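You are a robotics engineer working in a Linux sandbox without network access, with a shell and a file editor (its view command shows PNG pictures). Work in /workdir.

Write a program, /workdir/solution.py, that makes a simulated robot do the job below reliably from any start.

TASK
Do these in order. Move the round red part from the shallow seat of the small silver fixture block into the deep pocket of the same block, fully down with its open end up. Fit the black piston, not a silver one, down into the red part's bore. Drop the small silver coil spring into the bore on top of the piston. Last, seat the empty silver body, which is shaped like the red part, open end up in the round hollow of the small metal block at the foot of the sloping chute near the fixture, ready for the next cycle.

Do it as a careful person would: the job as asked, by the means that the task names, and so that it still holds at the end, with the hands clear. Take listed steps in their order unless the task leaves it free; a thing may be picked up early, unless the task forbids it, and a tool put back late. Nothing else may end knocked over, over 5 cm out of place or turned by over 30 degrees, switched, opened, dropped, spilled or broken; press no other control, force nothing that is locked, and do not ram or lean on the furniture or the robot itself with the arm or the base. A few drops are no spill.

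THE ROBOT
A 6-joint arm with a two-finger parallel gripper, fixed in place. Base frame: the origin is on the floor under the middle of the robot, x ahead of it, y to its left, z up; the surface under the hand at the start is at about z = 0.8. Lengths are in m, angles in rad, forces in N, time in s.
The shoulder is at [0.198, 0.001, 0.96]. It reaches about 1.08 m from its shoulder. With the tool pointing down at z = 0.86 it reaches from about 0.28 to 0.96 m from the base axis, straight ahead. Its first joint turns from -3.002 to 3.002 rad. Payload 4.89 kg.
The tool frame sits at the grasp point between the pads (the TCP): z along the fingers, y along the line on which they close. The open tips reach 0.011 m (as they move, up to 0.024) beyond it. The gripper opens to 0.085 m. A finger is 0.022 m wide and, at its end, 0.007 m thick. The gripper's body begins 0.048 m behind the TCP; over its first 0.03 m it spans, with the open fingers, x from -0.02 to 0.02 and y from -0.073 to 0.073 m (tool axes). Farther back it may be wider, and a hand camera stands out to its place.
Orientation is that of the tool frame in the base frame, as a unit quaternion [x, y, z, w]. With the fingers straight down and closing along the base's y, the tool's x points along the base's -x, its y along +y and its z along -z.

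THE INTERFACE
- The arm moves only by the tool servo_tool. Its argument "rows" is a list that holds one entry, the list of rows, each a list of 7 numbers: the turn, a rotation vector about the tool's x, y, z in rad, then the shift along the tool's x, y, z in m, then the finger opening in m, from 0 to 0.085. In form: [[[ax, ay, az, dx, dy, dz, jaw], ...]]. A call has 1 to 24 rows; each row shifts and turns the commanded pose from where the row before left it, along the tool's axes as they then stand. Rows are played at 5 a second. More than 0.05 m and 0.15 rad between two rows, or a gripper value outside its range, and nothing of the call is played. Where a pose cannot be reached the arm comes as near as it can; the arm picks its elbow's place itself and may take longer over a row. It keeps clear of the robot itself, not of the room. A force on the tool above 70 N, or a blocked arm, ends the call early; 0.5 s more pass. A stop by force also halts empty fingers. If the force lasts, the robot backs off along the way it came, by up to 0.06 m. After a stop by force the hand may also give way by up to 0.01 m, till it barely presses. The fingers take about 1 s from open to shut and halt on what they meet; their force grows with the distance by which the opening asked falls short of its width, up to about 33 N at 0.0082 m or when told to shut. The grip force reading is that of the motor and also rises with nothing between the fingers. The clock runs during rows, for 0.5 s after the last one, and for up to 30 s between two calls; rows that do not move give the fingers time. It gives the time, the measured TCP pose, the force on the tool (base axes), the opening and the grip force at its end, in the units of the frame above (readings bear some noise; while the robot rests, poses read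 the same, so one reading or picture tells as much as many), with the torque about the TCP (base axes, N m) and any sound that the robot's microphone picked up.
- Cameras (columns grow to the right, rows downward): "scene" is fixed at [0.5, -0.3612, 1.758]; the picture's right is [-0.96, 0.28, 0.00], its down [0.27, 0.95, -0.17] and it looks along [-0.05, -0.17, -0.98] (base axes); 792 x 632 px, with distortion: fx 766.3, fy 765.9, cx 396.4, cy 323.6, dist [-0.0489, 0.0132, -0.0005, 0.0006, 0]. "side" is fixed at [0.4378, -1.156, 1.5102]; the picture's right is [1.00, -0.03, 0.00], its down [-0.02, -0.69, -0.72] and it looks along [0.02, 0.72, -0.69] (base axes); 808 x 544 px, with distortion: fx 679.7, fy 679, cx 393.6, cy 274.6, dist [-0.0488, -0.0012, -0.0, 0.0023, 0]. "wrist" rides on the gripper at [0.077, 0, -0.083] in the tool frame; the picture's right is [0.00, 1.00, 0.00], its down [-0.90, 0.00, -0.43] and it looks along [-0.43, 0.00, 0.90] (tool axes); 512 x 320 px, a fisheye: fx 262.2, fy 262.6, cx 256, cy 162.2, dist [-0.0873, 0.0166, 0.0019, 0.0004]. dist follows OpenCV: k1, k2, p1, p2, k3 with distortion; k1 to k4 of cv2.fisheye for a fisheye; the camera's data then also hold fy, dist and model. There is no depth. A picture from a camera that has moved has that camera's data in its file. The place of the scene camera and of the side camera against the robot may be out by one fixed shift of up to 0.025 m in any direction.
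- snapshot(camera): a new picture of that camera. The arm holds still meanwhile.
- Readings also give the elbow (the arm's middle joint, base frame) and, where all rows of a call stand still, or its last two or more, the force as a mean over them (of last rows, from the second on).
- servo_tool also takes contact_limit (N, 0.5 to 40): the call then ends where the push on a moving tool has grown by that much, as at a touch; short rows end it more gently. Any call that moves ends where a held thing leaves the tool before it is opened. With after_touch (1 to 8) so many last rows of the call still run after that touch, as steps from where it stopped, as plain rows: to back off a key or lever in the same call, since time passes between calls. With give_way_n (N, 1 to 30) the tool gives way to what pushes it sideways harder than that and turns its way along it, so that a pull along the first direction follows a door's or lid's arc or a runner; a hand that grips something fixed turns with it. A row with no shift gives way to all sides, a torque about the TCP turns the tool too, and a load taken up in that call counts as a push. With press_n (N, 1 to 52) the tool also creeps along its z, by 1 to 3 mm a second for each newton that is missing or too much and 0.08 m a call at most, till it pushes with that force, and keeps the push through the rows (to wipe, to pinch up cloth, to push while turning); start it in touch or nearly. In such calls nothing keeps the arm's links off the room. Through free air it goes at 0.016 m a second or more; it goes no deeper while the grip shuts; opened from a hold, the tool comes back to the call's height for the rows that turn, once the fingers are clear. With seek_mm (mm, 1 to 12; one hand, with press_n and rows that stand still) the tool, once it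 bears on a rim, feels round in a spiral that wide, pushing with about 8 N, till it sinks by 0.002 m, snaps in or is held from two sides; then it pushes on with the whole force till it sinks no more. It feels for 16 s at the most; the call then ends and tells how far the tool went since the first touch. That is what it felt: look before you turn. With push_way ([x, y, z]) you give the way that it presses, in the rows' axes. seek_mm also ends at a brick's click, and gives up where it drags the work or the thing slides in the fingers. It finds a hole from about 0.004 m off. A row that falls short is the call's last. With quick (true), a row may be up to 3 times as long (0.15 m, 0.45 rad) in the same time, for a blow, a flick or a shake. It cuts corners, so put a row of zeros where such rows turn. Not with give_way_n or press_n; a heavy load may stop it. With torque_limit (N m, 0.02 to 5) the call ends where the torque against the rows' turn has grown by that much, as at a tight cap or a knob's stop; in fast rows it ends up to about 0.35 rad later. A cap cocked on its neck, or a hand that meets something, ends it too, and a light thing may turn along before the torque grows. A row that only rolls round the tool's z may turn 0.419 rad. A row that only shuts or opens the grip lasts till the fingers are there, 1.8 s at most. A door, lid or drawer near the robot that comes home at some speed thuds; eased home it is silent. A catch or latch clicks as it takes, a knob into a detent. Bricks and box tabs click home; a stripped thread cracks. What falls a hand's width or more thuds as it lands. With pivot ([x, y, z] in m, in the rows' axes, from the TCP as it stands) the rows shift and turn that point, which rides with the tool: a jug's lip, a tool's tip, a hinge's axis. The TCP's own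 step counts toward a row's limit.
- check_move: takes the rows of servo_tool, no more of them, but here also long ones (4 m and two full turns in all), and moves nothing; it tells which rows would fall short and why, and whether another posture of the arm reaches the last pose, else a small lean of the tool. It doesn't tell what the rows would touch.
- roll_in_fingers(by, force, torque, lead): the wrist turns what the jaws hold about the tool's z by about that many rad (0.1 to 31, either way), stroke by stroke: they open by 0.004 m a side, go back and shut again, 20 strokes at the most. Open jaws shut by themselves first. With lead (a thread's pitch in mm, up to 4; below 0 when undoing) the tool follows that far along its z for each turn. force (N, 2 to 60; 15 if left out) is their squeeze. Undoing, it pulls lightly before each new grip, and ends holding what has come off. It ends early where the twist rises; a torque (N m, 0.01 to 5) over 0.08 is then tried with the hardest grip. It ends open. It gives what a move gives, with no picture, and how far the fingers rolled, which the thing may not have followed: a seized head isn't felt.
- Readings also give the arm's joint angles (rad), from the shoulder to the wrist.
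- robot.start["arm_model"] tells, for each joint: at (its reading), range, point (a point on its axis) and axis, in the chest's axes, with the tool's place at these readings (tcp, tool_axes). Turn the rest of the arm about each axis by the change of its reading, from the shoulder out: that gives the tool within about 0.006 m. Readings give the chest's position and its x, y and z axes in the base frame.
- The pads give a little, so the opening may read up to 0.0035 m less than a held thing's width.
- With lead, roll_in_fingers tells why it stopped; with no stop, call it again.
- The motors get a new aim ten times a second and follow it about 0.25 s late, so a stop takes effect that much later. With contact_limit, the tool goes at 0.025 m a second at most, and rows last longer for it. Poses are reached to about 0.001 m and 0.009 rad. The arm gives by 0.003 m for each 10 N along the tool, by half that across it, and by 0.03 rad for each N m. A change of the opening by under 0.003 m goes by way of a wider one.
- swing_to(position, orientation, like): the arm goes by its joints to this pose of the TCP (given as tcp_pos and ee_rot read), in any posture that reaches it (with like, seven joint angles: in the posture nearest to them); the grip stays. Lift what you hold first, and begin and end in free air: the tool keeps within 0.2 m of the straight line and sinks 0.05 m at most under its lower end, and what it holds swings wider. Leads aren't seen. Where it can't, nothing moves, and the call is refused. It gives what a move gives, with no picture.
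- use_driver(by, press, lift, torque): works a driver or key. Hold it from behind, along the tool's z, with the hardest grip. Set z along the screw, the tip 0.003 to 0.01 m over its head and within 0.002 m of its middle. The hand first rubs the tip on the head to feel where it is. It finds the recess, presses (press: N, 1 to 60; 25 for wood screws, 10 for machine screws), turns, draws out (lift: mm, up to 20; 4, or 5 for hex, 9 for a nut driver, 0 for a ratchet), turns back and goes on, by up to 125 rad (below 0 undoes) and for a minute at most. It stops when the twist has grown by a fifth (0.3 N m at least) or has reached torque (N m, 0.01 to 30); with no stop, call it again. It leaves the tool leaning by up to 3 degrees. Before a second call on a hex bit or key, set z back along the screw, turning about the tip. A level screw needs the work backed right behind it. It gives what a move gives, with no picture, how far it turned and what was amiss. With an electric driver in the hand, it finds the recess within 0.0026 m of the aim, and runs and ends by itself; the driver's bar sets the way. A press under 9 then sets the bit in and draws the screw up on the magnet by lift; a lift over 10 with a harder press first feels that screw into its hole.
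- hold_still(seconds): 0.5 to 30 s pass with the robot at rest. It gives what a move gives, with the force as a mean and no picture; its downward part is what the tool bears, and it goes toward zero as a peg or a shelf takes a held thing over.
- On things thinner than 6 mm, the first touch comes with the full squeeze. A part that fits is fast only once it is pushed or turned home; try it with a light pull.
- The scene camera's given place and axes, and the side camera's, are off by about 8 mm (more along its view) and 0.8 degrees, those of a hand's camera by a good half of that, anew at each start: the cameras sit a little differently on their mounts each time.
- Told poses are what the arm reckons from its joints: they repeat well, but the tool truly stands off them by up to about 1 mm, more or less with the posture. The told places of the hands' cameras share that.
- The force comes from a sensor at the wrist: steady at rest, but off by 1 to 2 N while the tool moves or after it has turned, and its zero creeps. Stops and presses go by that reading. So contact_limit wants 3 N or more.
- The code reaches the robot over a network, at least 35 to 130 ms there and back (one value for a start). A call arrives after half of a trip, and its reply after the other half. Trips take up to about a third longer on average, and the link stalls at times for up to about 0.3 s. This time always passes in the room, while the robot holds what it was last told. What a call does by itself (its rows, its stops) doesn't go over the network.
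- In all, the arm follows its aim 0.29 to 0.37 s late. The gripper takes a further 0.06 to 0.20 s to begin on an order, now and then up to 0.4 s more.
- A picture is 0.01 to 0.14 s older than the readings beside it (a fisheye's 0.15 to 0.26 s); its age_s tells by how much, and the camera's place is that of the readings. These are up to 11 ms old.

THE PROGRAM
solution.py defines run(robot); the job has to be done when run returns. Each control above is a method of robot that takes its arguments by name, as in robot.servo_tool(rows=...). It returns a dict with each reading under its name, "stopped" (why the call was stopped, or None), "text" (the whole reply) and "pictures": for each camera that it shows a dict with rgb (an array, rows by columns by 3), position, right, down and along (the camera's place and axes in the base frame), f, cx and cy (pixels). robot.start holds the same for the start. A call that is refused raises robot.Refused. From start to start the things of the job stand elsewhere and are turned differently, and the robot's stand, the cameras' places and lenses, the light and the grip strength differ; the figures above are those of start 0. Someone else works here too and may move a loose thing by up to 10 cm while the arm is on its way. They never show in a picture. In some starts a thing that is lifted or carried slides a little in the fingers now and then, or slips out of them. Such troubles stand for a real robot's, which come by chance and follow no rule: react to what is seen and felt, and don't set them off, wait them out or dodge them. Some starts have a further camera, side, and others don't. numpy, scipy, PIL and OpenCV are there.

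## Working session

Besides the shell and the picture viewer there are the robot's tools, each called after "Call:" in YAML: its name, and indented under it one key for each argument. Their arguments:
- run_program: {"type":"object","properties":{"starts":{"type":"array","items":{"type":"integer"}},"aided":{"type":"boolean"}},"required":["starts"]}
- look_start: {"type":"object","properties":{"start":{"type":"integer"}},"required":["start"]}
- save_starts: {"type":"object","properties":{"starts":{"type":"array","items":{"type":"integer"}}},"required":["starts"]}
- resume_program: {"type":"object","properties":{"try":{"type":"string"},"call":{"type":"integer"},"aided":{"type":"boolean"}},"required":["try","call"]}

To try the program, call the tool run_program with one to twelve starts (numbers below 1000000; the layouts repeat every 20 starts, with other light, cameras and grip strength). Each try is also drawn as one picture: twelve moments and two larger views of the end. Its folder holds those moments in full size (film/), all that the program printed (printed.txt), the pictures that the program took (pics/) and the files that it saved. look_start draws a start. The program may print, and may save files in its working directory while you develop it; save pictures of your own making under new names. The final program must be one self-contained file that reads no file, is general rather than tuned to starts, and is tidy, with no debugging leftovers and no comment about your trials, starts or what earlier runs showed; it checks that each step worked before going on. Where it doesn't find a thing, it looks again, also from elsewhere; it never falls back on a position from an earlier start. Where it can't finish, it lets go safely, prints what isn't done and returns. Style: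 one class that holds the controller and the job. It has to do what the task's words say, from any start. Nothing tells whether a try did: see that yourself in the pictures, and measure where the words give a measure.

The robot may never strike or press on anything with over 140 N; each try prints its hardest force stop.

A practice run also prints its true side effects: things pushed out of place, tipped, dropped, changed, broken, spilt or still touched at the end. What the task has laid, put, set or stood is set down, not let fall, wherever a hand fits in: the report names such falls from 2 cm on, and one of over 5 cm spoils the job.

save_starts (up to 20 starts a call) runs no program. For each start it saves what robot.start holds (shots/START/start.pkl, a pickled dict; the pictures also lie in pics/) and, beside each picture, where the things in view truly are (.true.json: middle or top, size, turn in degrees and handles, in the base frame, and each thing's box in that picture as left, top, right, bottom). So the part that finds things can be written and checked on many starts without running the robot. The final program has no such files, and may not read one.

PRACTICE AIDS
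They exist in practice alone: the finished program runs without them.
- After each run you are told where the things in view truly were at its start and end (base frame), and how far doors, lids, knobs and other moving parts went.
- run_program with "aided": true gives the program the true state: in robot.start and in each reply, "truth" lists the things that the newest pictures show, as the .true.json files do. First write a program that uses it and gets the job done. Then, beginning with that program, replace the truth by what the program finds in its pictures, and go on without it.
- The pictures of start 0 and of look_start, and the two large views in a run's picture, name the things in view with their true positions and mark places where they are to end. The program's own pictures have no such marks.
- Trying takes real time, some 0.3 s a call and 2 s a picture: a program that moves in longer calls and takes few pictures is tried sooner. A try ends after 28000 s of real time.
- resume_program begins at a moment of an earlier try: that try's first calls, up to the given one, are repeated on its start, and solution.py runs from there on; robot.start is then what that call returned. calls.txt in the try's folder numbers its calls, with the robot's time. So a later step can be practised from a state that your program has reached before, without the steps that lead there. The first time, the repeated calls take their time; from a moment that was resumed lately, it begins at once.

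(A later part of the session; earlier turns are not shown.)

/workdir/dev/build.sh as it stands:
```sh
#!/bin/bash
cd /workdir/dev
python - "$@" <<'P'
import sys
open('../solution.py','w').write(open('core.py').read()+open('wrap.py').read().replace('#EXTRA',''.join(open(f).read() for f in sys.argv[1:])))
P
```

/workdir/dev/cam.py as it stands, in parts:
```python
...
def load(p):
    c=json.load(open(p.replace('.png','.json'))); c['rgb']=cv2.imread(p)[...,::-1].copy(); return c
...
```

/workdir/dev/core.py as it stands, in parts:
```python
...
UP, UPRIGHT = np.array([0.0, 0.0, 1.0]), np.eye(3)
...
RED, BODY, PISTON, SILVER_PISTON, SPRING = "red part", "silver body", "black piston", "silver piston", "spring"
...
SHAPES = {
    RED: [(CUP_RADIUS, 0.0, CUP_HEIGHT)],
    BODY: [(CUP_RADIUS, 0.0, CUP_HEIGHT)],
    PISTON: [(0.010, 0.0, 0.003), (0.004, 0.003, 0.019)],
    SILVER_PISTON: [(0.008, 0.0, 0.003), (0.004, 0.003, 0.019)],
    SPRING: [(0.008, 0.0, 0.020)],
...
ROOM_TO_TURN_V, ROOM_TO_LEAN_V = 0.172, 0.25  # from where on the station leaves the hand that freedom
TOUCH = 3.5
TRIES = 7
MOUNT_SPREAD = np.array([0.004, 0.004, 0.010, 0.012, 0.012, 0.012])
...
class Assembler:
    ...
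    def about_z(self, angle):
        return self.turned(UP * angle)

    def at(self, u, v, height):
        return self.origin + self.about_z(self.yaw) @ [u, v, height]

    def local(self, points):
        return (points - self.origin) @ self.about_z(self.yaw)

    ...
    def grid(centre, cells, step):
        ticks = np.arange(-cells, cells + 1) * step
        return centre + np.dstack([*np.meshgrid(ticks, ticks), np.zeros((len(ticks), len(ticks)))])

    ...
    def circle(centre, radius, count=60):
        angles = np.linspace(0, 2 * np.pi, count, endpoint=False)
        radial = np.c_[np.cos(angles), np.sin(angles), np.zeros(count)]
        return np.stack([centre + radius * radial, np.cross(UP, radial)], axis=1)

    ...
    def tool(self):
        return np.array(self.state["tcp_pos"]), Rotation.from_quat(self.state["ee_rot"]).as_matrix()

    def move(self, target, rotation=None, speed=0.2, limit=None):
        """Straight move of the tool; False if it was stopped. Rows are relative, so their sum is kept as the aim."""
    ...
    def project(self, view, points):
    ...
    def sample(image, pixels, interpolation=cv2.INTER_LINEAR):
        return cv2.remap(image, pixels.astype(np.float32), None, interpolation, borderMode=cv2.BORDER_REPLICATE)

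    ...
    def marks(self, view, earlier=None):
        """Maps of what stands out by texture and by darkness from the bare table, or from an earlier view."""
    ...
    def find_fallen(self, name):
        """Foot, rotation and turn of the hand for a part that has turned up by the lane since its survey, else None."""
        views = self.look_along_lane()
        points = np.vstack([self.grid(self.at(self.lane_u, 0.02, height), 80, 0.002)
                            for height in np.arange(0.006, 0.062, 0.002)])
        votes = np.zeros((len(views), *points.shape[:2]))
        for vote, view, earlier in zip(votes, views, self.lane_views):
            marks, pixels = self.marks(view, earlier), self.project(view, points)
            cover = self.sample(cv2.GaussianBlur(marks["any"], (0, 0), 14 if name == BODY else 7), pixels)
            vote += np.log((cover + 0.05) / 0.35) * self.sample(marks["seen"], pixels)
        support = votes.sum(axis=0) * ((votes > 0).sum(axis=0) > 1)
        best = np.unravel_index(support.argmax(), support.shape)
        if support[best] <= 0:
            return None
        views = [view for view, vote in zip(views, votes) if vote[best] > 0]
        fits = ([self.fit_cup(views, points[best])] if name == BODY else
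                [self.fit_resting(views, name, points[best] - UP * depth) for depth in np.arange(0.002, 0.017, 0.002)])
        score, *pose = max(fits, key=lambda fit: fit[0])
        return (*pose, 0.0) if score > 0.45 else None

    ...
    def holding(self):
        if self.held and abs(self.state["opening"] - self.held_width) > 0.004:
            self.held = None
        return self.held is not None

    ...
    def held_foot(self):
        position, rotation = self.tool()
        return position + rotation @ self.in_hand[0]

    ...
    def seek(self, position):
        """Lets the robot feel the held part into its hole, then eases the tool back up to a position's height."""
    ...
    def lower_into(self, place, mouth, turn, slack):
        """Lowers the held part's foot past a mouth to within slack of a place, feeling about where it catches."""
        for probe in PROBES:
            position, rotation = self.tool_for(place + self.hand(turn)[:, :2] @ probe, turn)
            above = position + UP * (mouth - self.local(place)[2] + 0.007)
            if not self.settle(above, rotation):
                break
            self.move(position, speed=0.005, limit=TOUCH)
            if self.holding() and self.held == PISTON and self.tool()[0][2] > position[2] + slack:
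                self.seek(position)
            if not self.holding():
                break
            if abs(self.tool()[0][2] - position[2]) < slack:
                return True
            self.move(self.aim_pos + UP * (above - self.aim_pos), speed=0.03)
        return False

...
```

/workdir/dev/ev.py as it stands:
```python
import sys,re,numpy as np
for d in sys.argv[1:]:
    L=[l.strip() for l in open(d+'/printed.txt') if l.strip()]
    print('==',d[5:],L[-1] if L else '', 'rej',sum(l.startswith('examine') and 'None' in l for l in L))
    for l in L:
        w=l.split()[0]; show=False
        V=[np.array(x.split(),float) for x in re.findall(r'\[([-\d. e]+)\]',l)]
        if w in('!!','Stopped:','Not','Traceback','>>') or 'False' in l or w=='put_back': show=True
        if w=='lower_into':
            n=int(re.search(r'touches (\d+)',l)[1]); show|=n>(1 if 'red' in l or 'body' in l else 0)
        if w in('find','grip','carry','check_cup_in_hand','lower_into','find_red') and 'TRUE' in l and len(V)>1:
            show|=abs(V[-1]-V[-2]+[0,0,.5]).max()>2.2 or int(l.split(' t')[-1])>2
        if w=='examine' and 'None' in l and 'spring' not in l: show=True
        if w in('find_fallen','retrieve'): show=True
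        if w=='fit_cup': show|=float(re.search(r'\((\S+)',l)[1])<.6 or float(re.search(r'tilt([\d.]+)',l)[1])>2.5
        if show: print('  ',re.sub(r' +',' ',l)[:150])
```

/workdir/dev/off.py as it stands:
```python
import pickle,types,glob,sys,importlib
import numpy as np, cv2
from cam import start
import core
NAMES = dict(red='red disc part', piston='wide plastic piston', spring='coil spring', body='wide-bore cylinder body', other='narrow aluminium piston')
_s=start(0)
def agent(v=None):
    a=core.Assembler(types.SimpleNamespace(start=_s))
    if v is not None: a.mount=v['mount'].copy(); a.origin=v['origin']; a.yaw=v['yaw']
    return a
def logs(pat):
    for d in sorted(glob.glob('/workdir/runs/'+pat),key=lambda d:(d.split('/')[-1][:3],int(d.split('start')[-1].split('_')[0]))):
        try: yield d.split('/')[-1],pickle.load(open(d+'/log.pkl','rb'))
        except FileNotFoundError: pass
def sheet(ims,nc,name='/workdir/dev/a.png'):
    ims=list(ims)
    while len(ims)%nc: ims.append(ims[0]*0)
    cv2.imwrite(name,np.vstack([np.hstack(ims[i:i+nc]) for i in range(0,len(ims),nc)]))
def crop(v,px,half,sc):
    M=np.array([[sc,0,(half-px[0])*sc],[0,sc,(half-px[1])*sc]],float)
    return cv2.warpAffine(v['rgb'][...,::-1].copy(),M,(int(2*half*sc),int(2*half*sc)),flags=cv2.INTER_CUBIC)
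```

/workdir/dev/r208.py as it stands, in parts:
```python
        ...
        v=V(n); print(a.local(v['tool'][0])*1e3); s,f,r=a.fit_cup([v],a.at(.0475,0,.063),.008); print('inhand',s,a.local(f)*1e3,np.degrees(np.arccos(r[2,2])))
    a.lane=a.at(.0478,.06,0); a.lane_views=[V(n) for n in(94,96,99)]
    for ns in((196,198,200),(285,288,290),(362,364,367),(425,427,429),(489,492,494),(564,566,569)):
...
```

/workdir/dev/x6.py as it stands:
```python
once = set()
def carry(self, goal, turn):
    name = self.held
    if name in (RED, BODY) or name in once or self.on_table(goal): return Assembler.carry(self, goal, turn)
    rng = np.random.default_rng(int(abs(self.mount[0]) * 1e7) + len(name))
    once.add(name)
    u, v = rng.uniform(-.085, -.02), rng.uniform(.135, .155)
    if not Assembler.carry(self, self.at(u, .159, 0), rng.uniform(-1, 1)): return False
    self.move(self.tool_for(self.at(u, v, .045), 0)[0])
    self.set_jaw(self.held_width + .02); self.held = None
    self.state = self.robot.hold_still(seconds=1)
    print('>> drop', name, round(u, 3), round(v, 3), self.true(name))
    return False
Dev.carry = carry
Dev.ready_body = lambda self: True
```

```bash
cd /workdir/dev && cat > t21.py <<'P'
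import off,core,cv2,numpy as np
np.set_printoptions(precision=2,suppress=True)
ims=[]
for d,L in off.logs('021_start[58]'):
    E=[v for v in L if v['tag']=='fill_bore:black piston'][:5]; W=[v for v in L if 'find_fallen' in v['tag']][:5]
    a=off.agent(W[0]); t=np.array(W[-1]['truth'][off.NAMES['piston']]['centre'])
    for v,e in zip(W,E):
        v.pop('marks',None); m=a.marks(v,e); px=a.project(v,t)
        c=cv2.GaussianBlur(m['any'],(0,0),7); print(d,px,a.sample(c,px[None,None]),a.sample(m['seen'],px[None,None]))
        if d.endswith('5'):
            im=v['rgb'][...,::-1].copy(); im[m['any']>.5]=(0,0,255); im[m['seen']<.5]//=2; cv2.circle(im,tuple(px.astype(int)),20,(0,255,255)); ims.append(cv2.resize(im,None,fx=.8,fy=.8))
off.sheet(ims,3)
P
python t21.py
```

```text
021_start5 [156.64 239.17] [[0.]] [[0.]]
021_start5 [34.87 62.16] [[0.]] [[0.]]
021_start5 [354.08 -18.61] [[0.]] [[0.]]
021_start5 [214.63  19.2 ] [[0.74]] [[1.]]
021_start5 [101.19  39.  ] [[0.68]] [[1.]]
021_start8 [159.74 250.11] [[0.]] [[0.]]
021_start8 [32.37 68.62] [[0.]] [[0.]]
021_start8 [356.52 -17.54] [[0.]] [[0.]]
021_start8 [206.85  28.03] [[0.81]] [[1.]]
021_start8 [95.76 46.88] [[0.72]] [[1.]]
```

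View /workdir/dev/a.png

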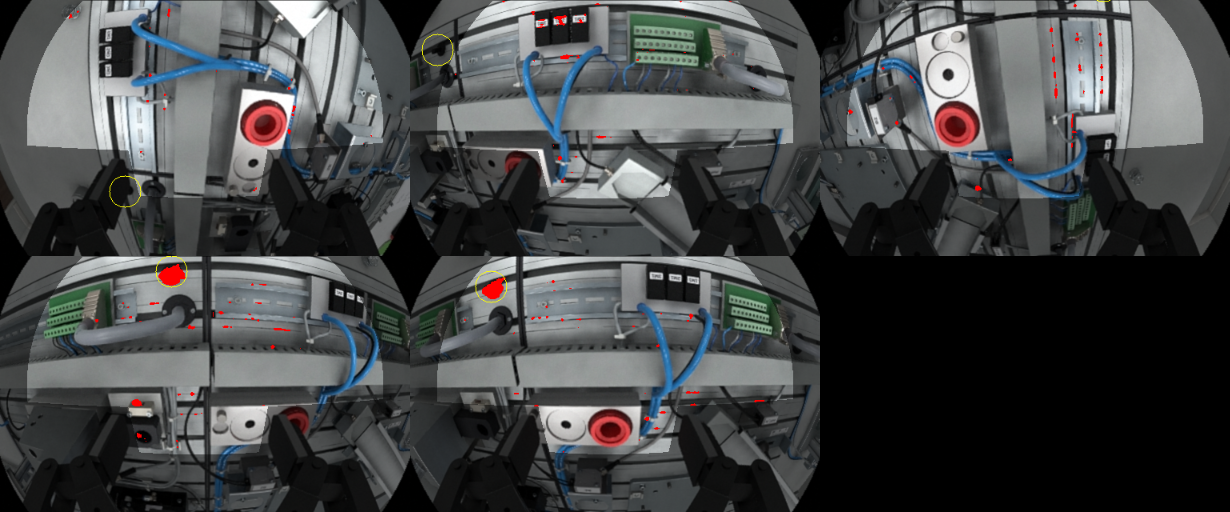

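```bash
cd /workdir && grep -h "lower_into red" runs/01*/printed.txt runs/02*/printed.txt | grep -o "\(True\|False\) touches [0-9]*" | sort | uniq -c;  grep -h "lower_into silver" runs/01*/printed.txt runs/02*/printed.txt | grep -o "\(True\|False\) touches [0-9]*" | sort | uniq -c; grep -h "lower_into black" runs/01*/printed.txt runs/02*/printed.txt | grep -o "\(True\|False\) touches [0-9]*" | sort | uniq -c; python - <<'P'
import pickle,numpy as np
np.set_printoptions(precision=1,suppress=True)
C=pickle.load(open('runs/021_start4/calls.pkl','rb'))
o=np.array([.5347,-.7538,.8011]);c=np.cos(np.pi/4);R=np.array([[c,-c,0],[c,c,0],[0,0,1]])
for i in range(36,97):
    if C[i].get('stopped'): print(i,(C[i-1]['tcp_pos']-o)@R*1e3,(C[i]['tcp_pos']-o)@R*1e3,np.array(C[i]['wrist_force'])@R,C[i]['stopped'][16:150] if i<40 else '')
P
cd dev; cat > t22.py <<'P'
import off,core,cv2,numpy as np,sys
np.set_printoptions(precision=1,suppress=True)
for d,L in off.logs('021_start[58]'):
    E=[v for v in L if v['tag']=='fill_bore:black piston'][:5]; W=[v for v in L if 'find_fallen' in v['tag']][:5]
    a=off.agent(W[0]); a.lane_u=.0475; a.lane_views=E; a.look_along_lane=lambda:W
    f=a.fit_resting
    def g(*x):
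        r=f(*x); print('%.2f'%r[0],a.local(r[1])*1e3,'%.1f'%r[2][2,2],end='; '); return r
    a.fit_resting=g
    print(a.find_fallen(core.PISTON))
P
python t22.py
```

```text
      1 False touches 7
     64 True touches 1
     35 True touches 1
     33 True touches 0
     11 True touches 1
38 [46.9 -0.5 77.1] [47.3 -0.1 66.4] [ 0.1  0.1 -0.5] 4: the force on the tool changed by as much as was asked; the commanded pose now lies on the row's line, as far along as the tool got
44 [47.9  1.6 77.4] [47.7  0.7 67.7] [ 0.3 -0.8  1.1] 
47 [47.7 -2.2 77.2] [47.6 -1.9 67.2] [-0.1 -0.5  0.6] 
53 [49.6 -0.4 76.8] [48.5 -0.7 66.2] [-0.8 -0.  -1.1] 
56 [45.7 -0.6 77.4] [46.7 -0.4 67.2] [-0.  -0.4  0.9] 
61 [47.7  3.7 77.2] [48.   3.7 69.7] [0.  0.  1.1] 
67 [47.2 -4.  77.2] [47.9 -5.1 69.7] [ 0.1 -0.5  1.1] 
96 [47.7 -0.4 53.7] [47.6 -0.5 53.6] [-0.1 -0.3  0.1] 
None
None
```

```bash
cd /workdir && python - <<'P'
s=open('dev/core.py').read()
old=s[s.index("        points = np.vstack([self.grid(self.at(self.lane_u, 0.02, height)"):s.index("        votes = np.zeros(")]
s=s.replace(old,'''        ground = self.at(self.lane_u, 0.02, 0) + self.grid(0.0, 80, 0.002) @ self.about_z(self.yaw).T
        points = np.vstack([ground + UP * height for height in np.arange(0.006, 0.062, 0.002)])
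''')
old='''            if self.holding() and self.held == PISTON and self.tool()[0][2] > position[2] + slack:
                self.seek(position)
'''
new='''            caught = self.holding() and self.tool()[0][2] > position[2] + slack
            if caught and self.held == PISTON:
                self.seek(position)
            elif caught and self.held == RED and self.local(self.held_foot())[2] < mouth - 0.001:
                self.move(np.r_[self.tool()[0][:2], position[2]], speed=0.005, limit=CHAMFER_PUSH)
'''
assert old in s
s=s.replace(old,new).replace("TOUCH = 3.5\n","TOUCH, CHAMFER_PUSH = 3.5, 10.0  # the second is enough for the pocket's chamfer to guide the hand\n")
open('dev/core.py','w').write(s)
P
cd dev; python t22.py; sed -i 's/a.lane=a.at(.0478,.06,0)/a.lane_u=.0478/' r208.py; python r208.py | tail -7
cat > t23.py <<'P'
import off,core,numpy as np,itertools
np.set_printoptions(precision=0,suppress=True)
T={core.PISTON:'piston',core.SPRING:'spring',core.BODY:'body'}
for d,L in itertools.chain(off.logs('01[5-8]*'),off.logs('021*')):
    G=[(k,list(g)) for k,g in itertools.groupby(L,key=lambda v:v['tag'])]
    done=set()
    for k,g in G:
        if 'find_fallen' not in k: continue
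        name=k.split(':')[-1]
        if name in done: continue
        done.add(name)
        top=k.split('/')[0]; E=[x for kk,x in G if kk==top][0][:len(g)]
        for v in g: v.pop('marks',None)
        a=off.agent(g[0]); a.lane_u=.171 if name==core.BODY else .0475; a.lane_views=E; a.look_along_lane=lambda:g
        r=a.find_fallen(name); t=g[-1]['truth'][off.NAMES[T[name]]]
        print(d,name,'true',a.local(np.array(t['centre']))*1e3,t['tilt'],'est',None if not r else (a.local(r[0]+r[1][:,2]*core.SHAPES[name][-1][2]/2)*1e3,round(np.degrees(np.arccos(r[1][2,2])))))
P
python t23.py
```

```text
0.87 [-76.4 152.8   4. ] 1.0; 0.89 [-77. 153.   2.] 1.0; 0.91 [-77.6 153.2   0. ] 1.0; 0.93 [-78.4 153.4  -2. ] 1.0; 0.93 [-79.  153.5  -4. ] 1.0; 0.93 [-79.5 153.5  -6. ] 1.0; 0.92 [-79.9 153.7  -8. ] 1.0; 0.91 [-80.3 153.8 -10. ] 1.0; (array([ 0.3, -0.7,  0.8]), array([[1., 0., 0.],
       [0., 1., 0.],
       [0., 0., 1.]]), 0.0)
0.91 [-83.4 152.3   4. ] 1.0; 0.93 [-84.1 152.4   2. ] 1.0; 0.95 [-84.8 152.5   0. ] 1.0; 0.96 [-85.5 152.6  -2. ] 1.0; 0.96 [-86.2 152.7  -4. ] 1.0; 0.95 [-86.8 152.8  -6. ] 1.0; 0.93 [-87.4 152.8  -8. ] 1.0; 0.92 [-88.  152.9 -10. ] 1.0; (array([ 0.3, -0.7,  0.8]), array([[1., 0., 0.],
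       [0., 1., 0.],
       [0., 0., 1.]]), 0.0)
(196, 198, 200) [-52.3 140.3  10.4] axis [-95.2  -8.6 -29.2] mid [-61.4 139.5   7.7]
(285, 288, 290) [-59.6 140.5   4. ] axis [  0.   0. 100.] mid [-59.6 140.5  13.5]
(362, 364, 367) [-62.4 140.4   4. ] axis [  0.   0. 100.] mid [-62.4 140.4  13.5]
(425, 427, 429) [-58.5 139.6  10.4] axis [-95.3   8.1 -29.2] mid [-67.5 140.4   7.7]
(489, 492, 494) [-58.3 139.5  10.4] axis [-95.3   8.1 -29.2] mid [-67.3 140.3   7.7]
(564, 566, 569) [-58.7 139.8  10.4] axis [-95.3   8.1 -29.2] mid [-67.7 140.6   7.7]
true end [-66.9 140.8   7.3]
015_start4 black piston true [47. 72. 43.] 0 est (array([47., 72., 43.]), 0)
015_start4 silver body true [154. 116.  41.] 95 est None
015_start5 black piston true [48. 99.  6.] 110 est (array([44., 97., 11.]), 0)
015_start6 spring true [48. 77. 41.] 0 est (array([48., 77., 42.]), 0)
015_start6 silver body true [164.  42.  45.] 21 est (array([164.,  42.,  46.]), 22)
015_start7 black piston true [51. 40.  7.] 110 est (array([52., 39.,  6.]), 107)
015_start8 black piston true [-36.  94.   7.] 112 est (array([-36.,  93.,   6.]), 107)
015_start9 black piston true [42. 71. 44.] 0 est (array([41., 71., 43.]), 0)
015_start9 spring true [47. 54. 41.] 0 est (array([46., 53., 44.]), 0)
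015_start9 silver body true [177. 103.  41.] 5 est (array([177., 103.,  41.]), 5)
016_start4 spring true [44. 44.  7.] 90 est (array([44., 37.,  6.]), 0)
016_start5 black piston true [57. 40.  6.] 110 est (array([55., 40.,  6.]), 107)
016_start7 black piston true [45. 38.  7.] 110 est (array([44., 36.,  8.]), 107)
016_start8 black piston true [47. 18. 48.] 0 est (array([48., 18., 45.]), 0)
016_start8 spring true [48. 36.  6.] 0 est (array([48., 35., 12.]), 0)
016_start10 silver body true [174. 191.  20.] 90 est None
016_start13 black piston true [44. 36.  7.] 110 est (array([45., 36., 10.]), 107)
017_start8 black piston true [ 42. 117.  11.] 87 est (array([ 41., 117.,  10.]), 107)
017_start8 spring true [-36.  96.   8.] 89 est (array([-35.,  95.,   0.]), 0)
017_start9 black piston true [-46. 128.   7.] 110 est (array([-46., 127.,   6.]), 107)
017_start9 spring true [21. 93.  8.] 90 est (array([24., 91.,  6.]), 0)
017_start17 black piston true [-4. 95.  7.] 110 est (array([-4., 94.,  6.]), 107)
018_start5 black piston true [ 19. 126.   7.] 110 est (array([ 17., 125.,   6.]), 107)
018_start5 spring true [ 49. 163.   5.] 0 est (array([ 47., 162.,   8.]), 0)
018_start7 black piston true [-99. 161.  -3.] 180 est None
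018_start16 spring true [ 13. 123.  10.] 90 est (array([  9., 124.,   8.]), 90)
018_start17 spring true [ 48. 154.   6.] 0 est (array([ 48., 154.,   8.]), 0)
021_start4 spring true [-27. 154.   5.] 0 est (array([-27., 153.,   8.]), 0)
021_start5 black piston true [-77. 154.   8.] 0 est (array([-79., 153.,   5.]), 0)
021_start8 black piston true [-85. 153.   9.] 0 est (array([-86., 153.,   7.]), 0)
```

```bash
cd /workdir && awk 'length>120' dev/core.py; sed -i 's/rng.uniform(.135, .155)/rng.uniform(.128, .150)/' dev/x6.py; dev/build.sh x6.py
```

```text
(no output)
```

Call:
run_program:
  starts: [4,5,8,9]
  aided: true

```text
start 4: the program ran to its end; ended at 598 s after 393 calls; force stops 1, the hardest at 70 N; side effects: none; picture: runs/022_start4/film.png
truly, at the start (base frame, m): red disc part middle [0.534, -0.753, 0.839], turned -135.0 degrees; deep fixture pocket top [0.568, -0.72, 0.814], turned -135.0 degrees; wide plastic piston middle [0.081, -0.665, 0.809], turned 58.0 degrees; bore of the red disc part top [0.534, -0.753, 0.829], turned -135.0 degrees; coil spring middle [0.241, -0.543, 0.806], turned 48.0 degrees; wide-bore cylinder body middle [0.165, -0.735, 0.812], turned -21.0 degrees; pick-up nest top [0.667, -0.644, 0.83], turned 9.0 degrees
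truly, at the end (base frame, m): red disc part middle [0.568, -0.72, 0.826], turned -135.0 degrees; deep fixture pocket top [0.568, -0.72, 0.814], turned -135.0 degrees; wide plastic piston middle [0.567, -0.72, 0.825], turned 68.0 degrees; bore of the red disc part top [0.568, -0.72, 0.816], turned -135.0 degrees; coil spring middle [0.381, -0.733, 0.808], turned -57.0 degrees; wide-bore cylinder body middle [0.165, -0.735, 0.812], turned -21.0 degrees; pick-up nest top [0.667, -0.644, 0.83], turned 9.0 degrees; narrow aluminium piston middle [0.34, -0.54, 0.809], turned -135.0 degrees; upper coils middle [0.374, -0.737, 0.808], slid to -0.0 (shut 0.0, open 0.008); spring feeder slide middle [0.421, -0.88, 0.826], slid to 0.0 (shut 0.0, open 0.066)
truly, parts that move: upper coils slides from 0 (shut) to 8 (open) mm: 0 at the start, 0 to 0 on the way, -0 at the end; spring feeder slide slides from 0 (shut) to 66 (open) mm: 0 at the start, 0 to 0 on the way, 0 at the end; clamp knob turns from 0 (shut) to 180 (open) degrees: 0 at the start, 0 to 0 on the way, 0 at the end; slotted stop bar slides from 0 (shut) to 40 (open) mm: 0 at the start, 0 to 0 on the way, 0 at the end; height probe slides from 0 (shut) to 64 (open) mm: 0 at the start, 0 to 0 on the way, 0 at the end; cap pusher slides from 0 (shut) to 83 (open) mm: 0 at the start, 0 to 0 on the way, 0 at the end

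start 5: the program ran to its end; ended at 515 s after 323 calls; force stops 0; side effects: none; picture: runs/022_start5/film.png
truly, at the start (base frame, m): red disc part middle [0.499, -0.718, 0.839], turned -135.0 degrees; deep fixture pocket top [0.533, -0.685, 0.814], turned -135.0 degrees; wide plastic piston middle [0.411, -0.33, 0.809], turned 32.0 degrees; bore of the red disc part top [0.499, -0.718, 0.829], turned -135.0 degrees; coil spring middle [0.463, -0.46, 0.806], turned -74.0 degrees; wide-bore cylinder body middle [0.255, -0.63, 0.812], turned 108.0 degrees; pick-up nest top [0.632, -0.609, 0.83], turned 9.0 degrees; narrow aluminium piston middle [0.492, -0.317, 0.809], turned -135.0 degrees; upper coils middle [0.463, -0.46, 0.814], slid to 0.0 (shut 0.0, open 0.008)
truly, at the end (base frame, m): red disc part middle [0.533, -0.684, 0.826], turned -135.0 degrees; deep fixture pocket top [0.533, -0.685, 0.814], turned -135.0 degrees; wide plastic piston middle [0.533, -0.685, 0.825], turned 61.0 degrees; bore of the red disc part top [0.533, -0.684, 0.816], turned -135.0 degrees; coil spring middle [0.533, -0.685, 0.825], turned -56.0 degrees; wide-bore cylinder body middle [0.255, -0.63, 0.812], turned 108.0 degrees; pick-up nest top [0.632, -0.609, 0.83], turned 9.0 degrees; narrow aluminium piston middle [0.492, -0.317, 0.809], turned -135.0 degrees; upper coils middle [0.533, -0.685, 0.833], slid to 0.0 (shut 0.0, open 0.008); spring feeder slide middle [0.386, -0.844, 0.826], slid to 0.0 (shut 0.0, open 0.066)
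truly, parts that move: upper coils slides from 0 (shut) to 8 (open) mm: 0 at the start, 0 to 0.1 on the way, 0 at the end; spring feeder slide slides from 0 (shut) to 66 (open) mm: 0 at the start, 0 to 0 on the way, 0 at the end; clamp knob turns from 0 (shut) to 180 (open) degrees: 0 at the start, 0 to 0 on the way, 0 at the end; slotted stop bar slides from 0 (shut) to 40 (open) mm: 0 at the start, 0 to 0 on the way, 0 at the end; cap pusher slides from 0 (shut) to 83 (open) mm: 0 at the start, 0 to 0 on the way, 0 at the end; height probe slides from 0 (shut) to 64 (open) mm: 0 at the start, 0 to 0 on the way, 0 at the end

start 8: the program ran to its end; ended at 623 s after 384 calls; force stops 0; side effects: none; picture: runs/022_start8/film.png
truly, at the start (base frame, m): red disc part middle [0.499, -0.718, 0.839], turned -135.0 degrees; deep fixture pocket top [0.533, -0.685, 0.814], turned -135.0 degrees; wide plastic piston middle [0.202, -0.638, 0.809], turned -145.0 degrees; bore of the red disc part top [0.499, -0.718, 0.829], turned -135.0 degrees; coil spring middle [0.05, -0.59, 0.806], turned 178.0 degrees; wide-bore cylinder body middle [0.215, -0.721, 0.812], turned -76.0 degrees; pick-up nest top [0.632, -0.609, 0.83], turned 9.0 degrees; upper coils middle [0.05, -0.59, 0.814], slid to 0.0 (shut 0.0, open 0.008)
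truly, at the end (base frame, m): red disc part middle [0.532, -0.684, 0.826], turned -135.0 degrees; deep fixture pocket top [0.533, -0.685, 0.814], turned -135.0 degrees; wide plastic piston middle [0.532, -0.685, 0.825], turned -147.0 degrees; bore of the red disc part top [0.532, -0.684, 0.816], turned -135.0 degrees; coil spring middle [0.535, -0.684, 0.825], turned 140.0 degrees; wide-bore cylinder body middle [0.215, -0.721, 0.812], turned -76.0 degrees; pick-up nest top [0.632, -0.609, 0.83], turned 9.0 degrees; narrow aluminium piston middle [0.388, -0.421, 0.809], turned -135.0 degrees; upper coils middle [0.535, -0.684, 0.833], slid to 0.0 (shut 0.0, open 0.008); spring feeder slide middle [0.386, -0.844, 0.826], slid to 0.0 (shut 0.0, open 0.066)
truly, parts that move: upper coils slides from 0 (shut) to 8 (open) mm: 0 at the start, 0 to 0.5 on the way, 0 at the end; spring feeder slide slides from 0 (shut) to 66 (open) mm: 0 at the start, 0 to 0 on the way, 0 at the end; clamp knob turns from 0 (shut) to 180 (open) degrees: 0 at the start, 0 to 0 on the way, 0 at the end; slotted stop bar slides from 0 (shut) to 40 (open) mm: 0 at the start, 0 to 0 on the way, 0 at the end; height probe slides from 0 (shut) to 64 (open) mm: 0 at the start, 0 to 0 on the way, 0 at the end; cap pusher slides from 0 (shut) to 83 (open) mm: 0 at the start, 0 to 0 on the way, 0 at the end

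start 9: the program ran to its end; ended at 604 s after 396 calls; force stops 0; side effects: none; picture: runs/022_start9/film.png
truly, at the start (base frame, m): red disc part middle [0.57, -0.647, 0.839], turned -135.0 degrees; deep fixture pocket top [0.604, -0.614, 0.814], turned -135.0 degrees; wide plastic piston middle [0.322, -0.538, 0.809], turned 12.0 degrees; bore of the red disc part top [0.57, -0.647, 0.829], turned -135.0 degrees; coil spring middle [0.581, -0.303, 0.806], turned -98.0 degrees; wide-bore cylinder body middle [0.248, -0.407, 0.812], turned -40.0 degrees; pick-up nest top [0.703, -0.538, 0.83], turned 9.0 degrees; narrow aluminium piston middle [0.54, -0.328, 0.809], turned -135.0 degrees
truly, at the end (base frame, m): red disc part middle [0.603, -0.614, 0.826], turned -134.0 degrees; deep fixture pocket top [0.604, -0.614, 0.814], turned -135.0 degrees; wide plastic piston middle [0.603, -0.614, 0.825], turned 64.0 degrees; bore of the red disc part top [0.603, -0.614, 0.816], turned -134.0 degrees; coil spring middle [0.604, -0.616, 0.825], turned 40.0 degrees; wide-bore cylinder body middle [0.248, -0.407, 0.812], turned -40.0 degrees; pick-up nest top [0.703, -0.538, 0.83], turned 9.0 degrees; narrow aluminium piston middle [0.54, -0.328, 0.809], turned -135.0 degrees; upper coils middle [0.604, -0.616, 0.833], slid to 0.0 (shut 0.0, open 0.008); spring feeder slide middle [0.457, -0.774, 0.826], slid to 0.0 (shut 0.0, open 0.066)
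truly, parts that move: upper coils slides from 0 (shut) to 8 (open) mm: 0 at the start, 0 to 0.6 on the way, 0 at the end; spring feeder slide slides from 0 (shut) to 66 (open) mm: 0 at the start, 0 to 0 on the way, 0 at the end; clamp knob turns from 0 (shut) to 180 (open) degrees: 0 at the start, 0 to 0 on the way, 0 at the end; slotted stop bar slides from 0 (shut) to 40 (open) mm: 0 at the start, 0 to 0 on the way, 0 at the end; cap pusher slides from 0 (shut) to 83 (open) mm: 0 at the start, 0 to 0 on the way, 0 at the end; height probe slides from 0 (shut) to 64 (open) mm: 0 at the start, 0 to 0 on the way, 0 at the end
```

```bash
cd /workdir && python dev/ev.py runs/022* | grep -v "examine\|in_bore\| find \| carry"
```

```text
== 022_start4 END t 597.8 cpu 46 calls 394 views 101 rej 6
   >> drop black piston -0.072 0.143 TRUE [-72.2 143.9 -1.6] t0
   find_fallen black piston #143 v47 -> ([-71.8 143.9 0. ] tilt0.0 0.000) TRUE [-72.2 143.9 -1.6] t0
   retrieve black piston #154 v48 -> True TRUE [-72.2 143.9 -0.6] t0
   put_back black piston #161 v48 -> None TRUE [ 13.8 373.1 -1.6] t0
   >> drop spring -0.041 0.137 TRUE [-94.1 123.4 0.9] t90
   find_fallen spring #317 v100 -> ([-109.6 127.7 -2. ] tilt90.0 0.000) TRUE [-94.1 123.4 0.9] t90
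   !! call 356 stopped in row 2: the force on the tool passed its limit at 70 N (the readings are from af [-100.6 126.4 87.8]
   Stopped: the spring has fallen where the fingers don't fit
   Not done: spring onto the piston; silver body into the block at the chute
== 022_start5 END t 515.2 cpu 37 calls 324 views 87 rej 2
   >> drop black piston -0.075 0.137 TRUE [-65. 156.6 -5.4] t122
   find_fallen black piston #138 v43 -> ([-60.2 153.1 6.4] tilt107.0 0.000) TRUE [-65. 156.6 -5.4] t122
   retrieve black piston #149 v44 -> True TRUE [-67.8 156.6 -5.4] t123
   put_back black piston #156 v44 -> None TRUE [ 1.8 348.4 -3.4] t110
   grip black piston #173 v48 -> True foot [ -0.9 340.2 10.4] open 0.0196 TRUE [ 1.1 349.1 -3.4] t110
   put_back black piston #178 v48 -> None TRUE [ 0.4 339.9 -1.4] t0
   >> drop spring -0.082 0.138 TRUE [-81.3 204. -0.9] t0
== 022_start8 END t 622.8 cpu 43 calls 385 views 103 rej 4
   >> drop black piston -0.076 0.144 TRUE [-54.4 144. -2.7] t111
   find_fallen black piston #142 v46 -> ([-63.3 142.1 8.4] tilt107.0 0.000) TRUE [-54.4 144. -2.7] t111
   retrieve black piston #156 v47 -> True TRUE [-51.6 145.4 -3.7] t113
   put_back black piston #163 v47 -> None TRUE [ 7.2 344.5 -2.7] t110
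   grip black piston #177 v51 -> True foot [ -1.7 344.5 10.4] open 0.0195 TRUE [ 7.2 345.9 -2.7] t111
   put_back black piston #182 v51 -> None TRUE [ -2.7 344.6 -0.7] t0
   >> drop spring -0.031 0.148 TRUE [-27.9 245. 1.8] t90
   retrieve spring #314 v89 -> True TRUE [-27.9 245. 1.8] t90
   put_back spring #319 v89 -> None TRUE [ -5.5 344.6 1.8] t90
   grip spring #334 v93 -> True foot [ -5.5 338.3 8. ] open 0.0158 TRUE [ -7. 344.6 1.8] t90
   put_back spring #339 v93 -> None TRUE [ -5.6 336.1 -0.2] t0
== 022_start9 END t 604.1 cpu 41 calls 397 views 102 rej 3
   >> drop black piston -0.06 0.134 TRUE [-53.7 142.7 -0.6] t0
   find_fallen black piston #127 v38 -> ([-54.4 143.1 -2. ] tilt0.0 0.000) TRUE [-53.7 142.7 -0.6] t0
   retrieve black piston #141 v39 -> True TRUE [-54.4 143.4 0.4] t0
   put_back black piston #148 v39 -> None TRUE [ 25.3 333.3 -0.6] t0
   >> drop spring -0.023 0.136 TRUE [-50. 120.8 1.9] t90
   find_fallen spring #290 v87 -> ([-51.2 124.6 -6. ] tilt0.0 0.000) TRUE [-50. 120.8 1.9] t90
   retrieve spring #319 v88 -> True TRUE [-50. 120.8 1.9] t92
   put_back spring #326 v88 -> None TRUE [ 21.8 329.8 1.9] t90
   grip spring #343 v92 -> True foot [ 20.7 323.4 8. ] open 0.0160 TRUE [ 21.1 329.1 1.9] t91
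   put_back spring #348 v92 -> None TRUE [ 18.3 319.2 -0.1] t0
```

```bash
cd /workdir && grep -n STATION_HEIGHT dev/core.py && sed -i 's/^STATION_HEIGHT = 0.063  # .*/STATION_HEIGHT = 0.075  # clears the hoses and cables between the table, the fixture and the nest/' dev/core.py && cp dev/core.py dev/core_v6.py && cp dev/core.py solution.py && python -c "import solution" && awk 'length>120' solution.py
```

```text
37:STATION_HEIGHT = 0.063  # clears all that stands between the table, the fixture and the nest
683:        approach = 0.02 if self.on_table(tips) else max(0.02, (STATION_HEIGHT - self.local(tips)[2]) / np.cos(lean))
```

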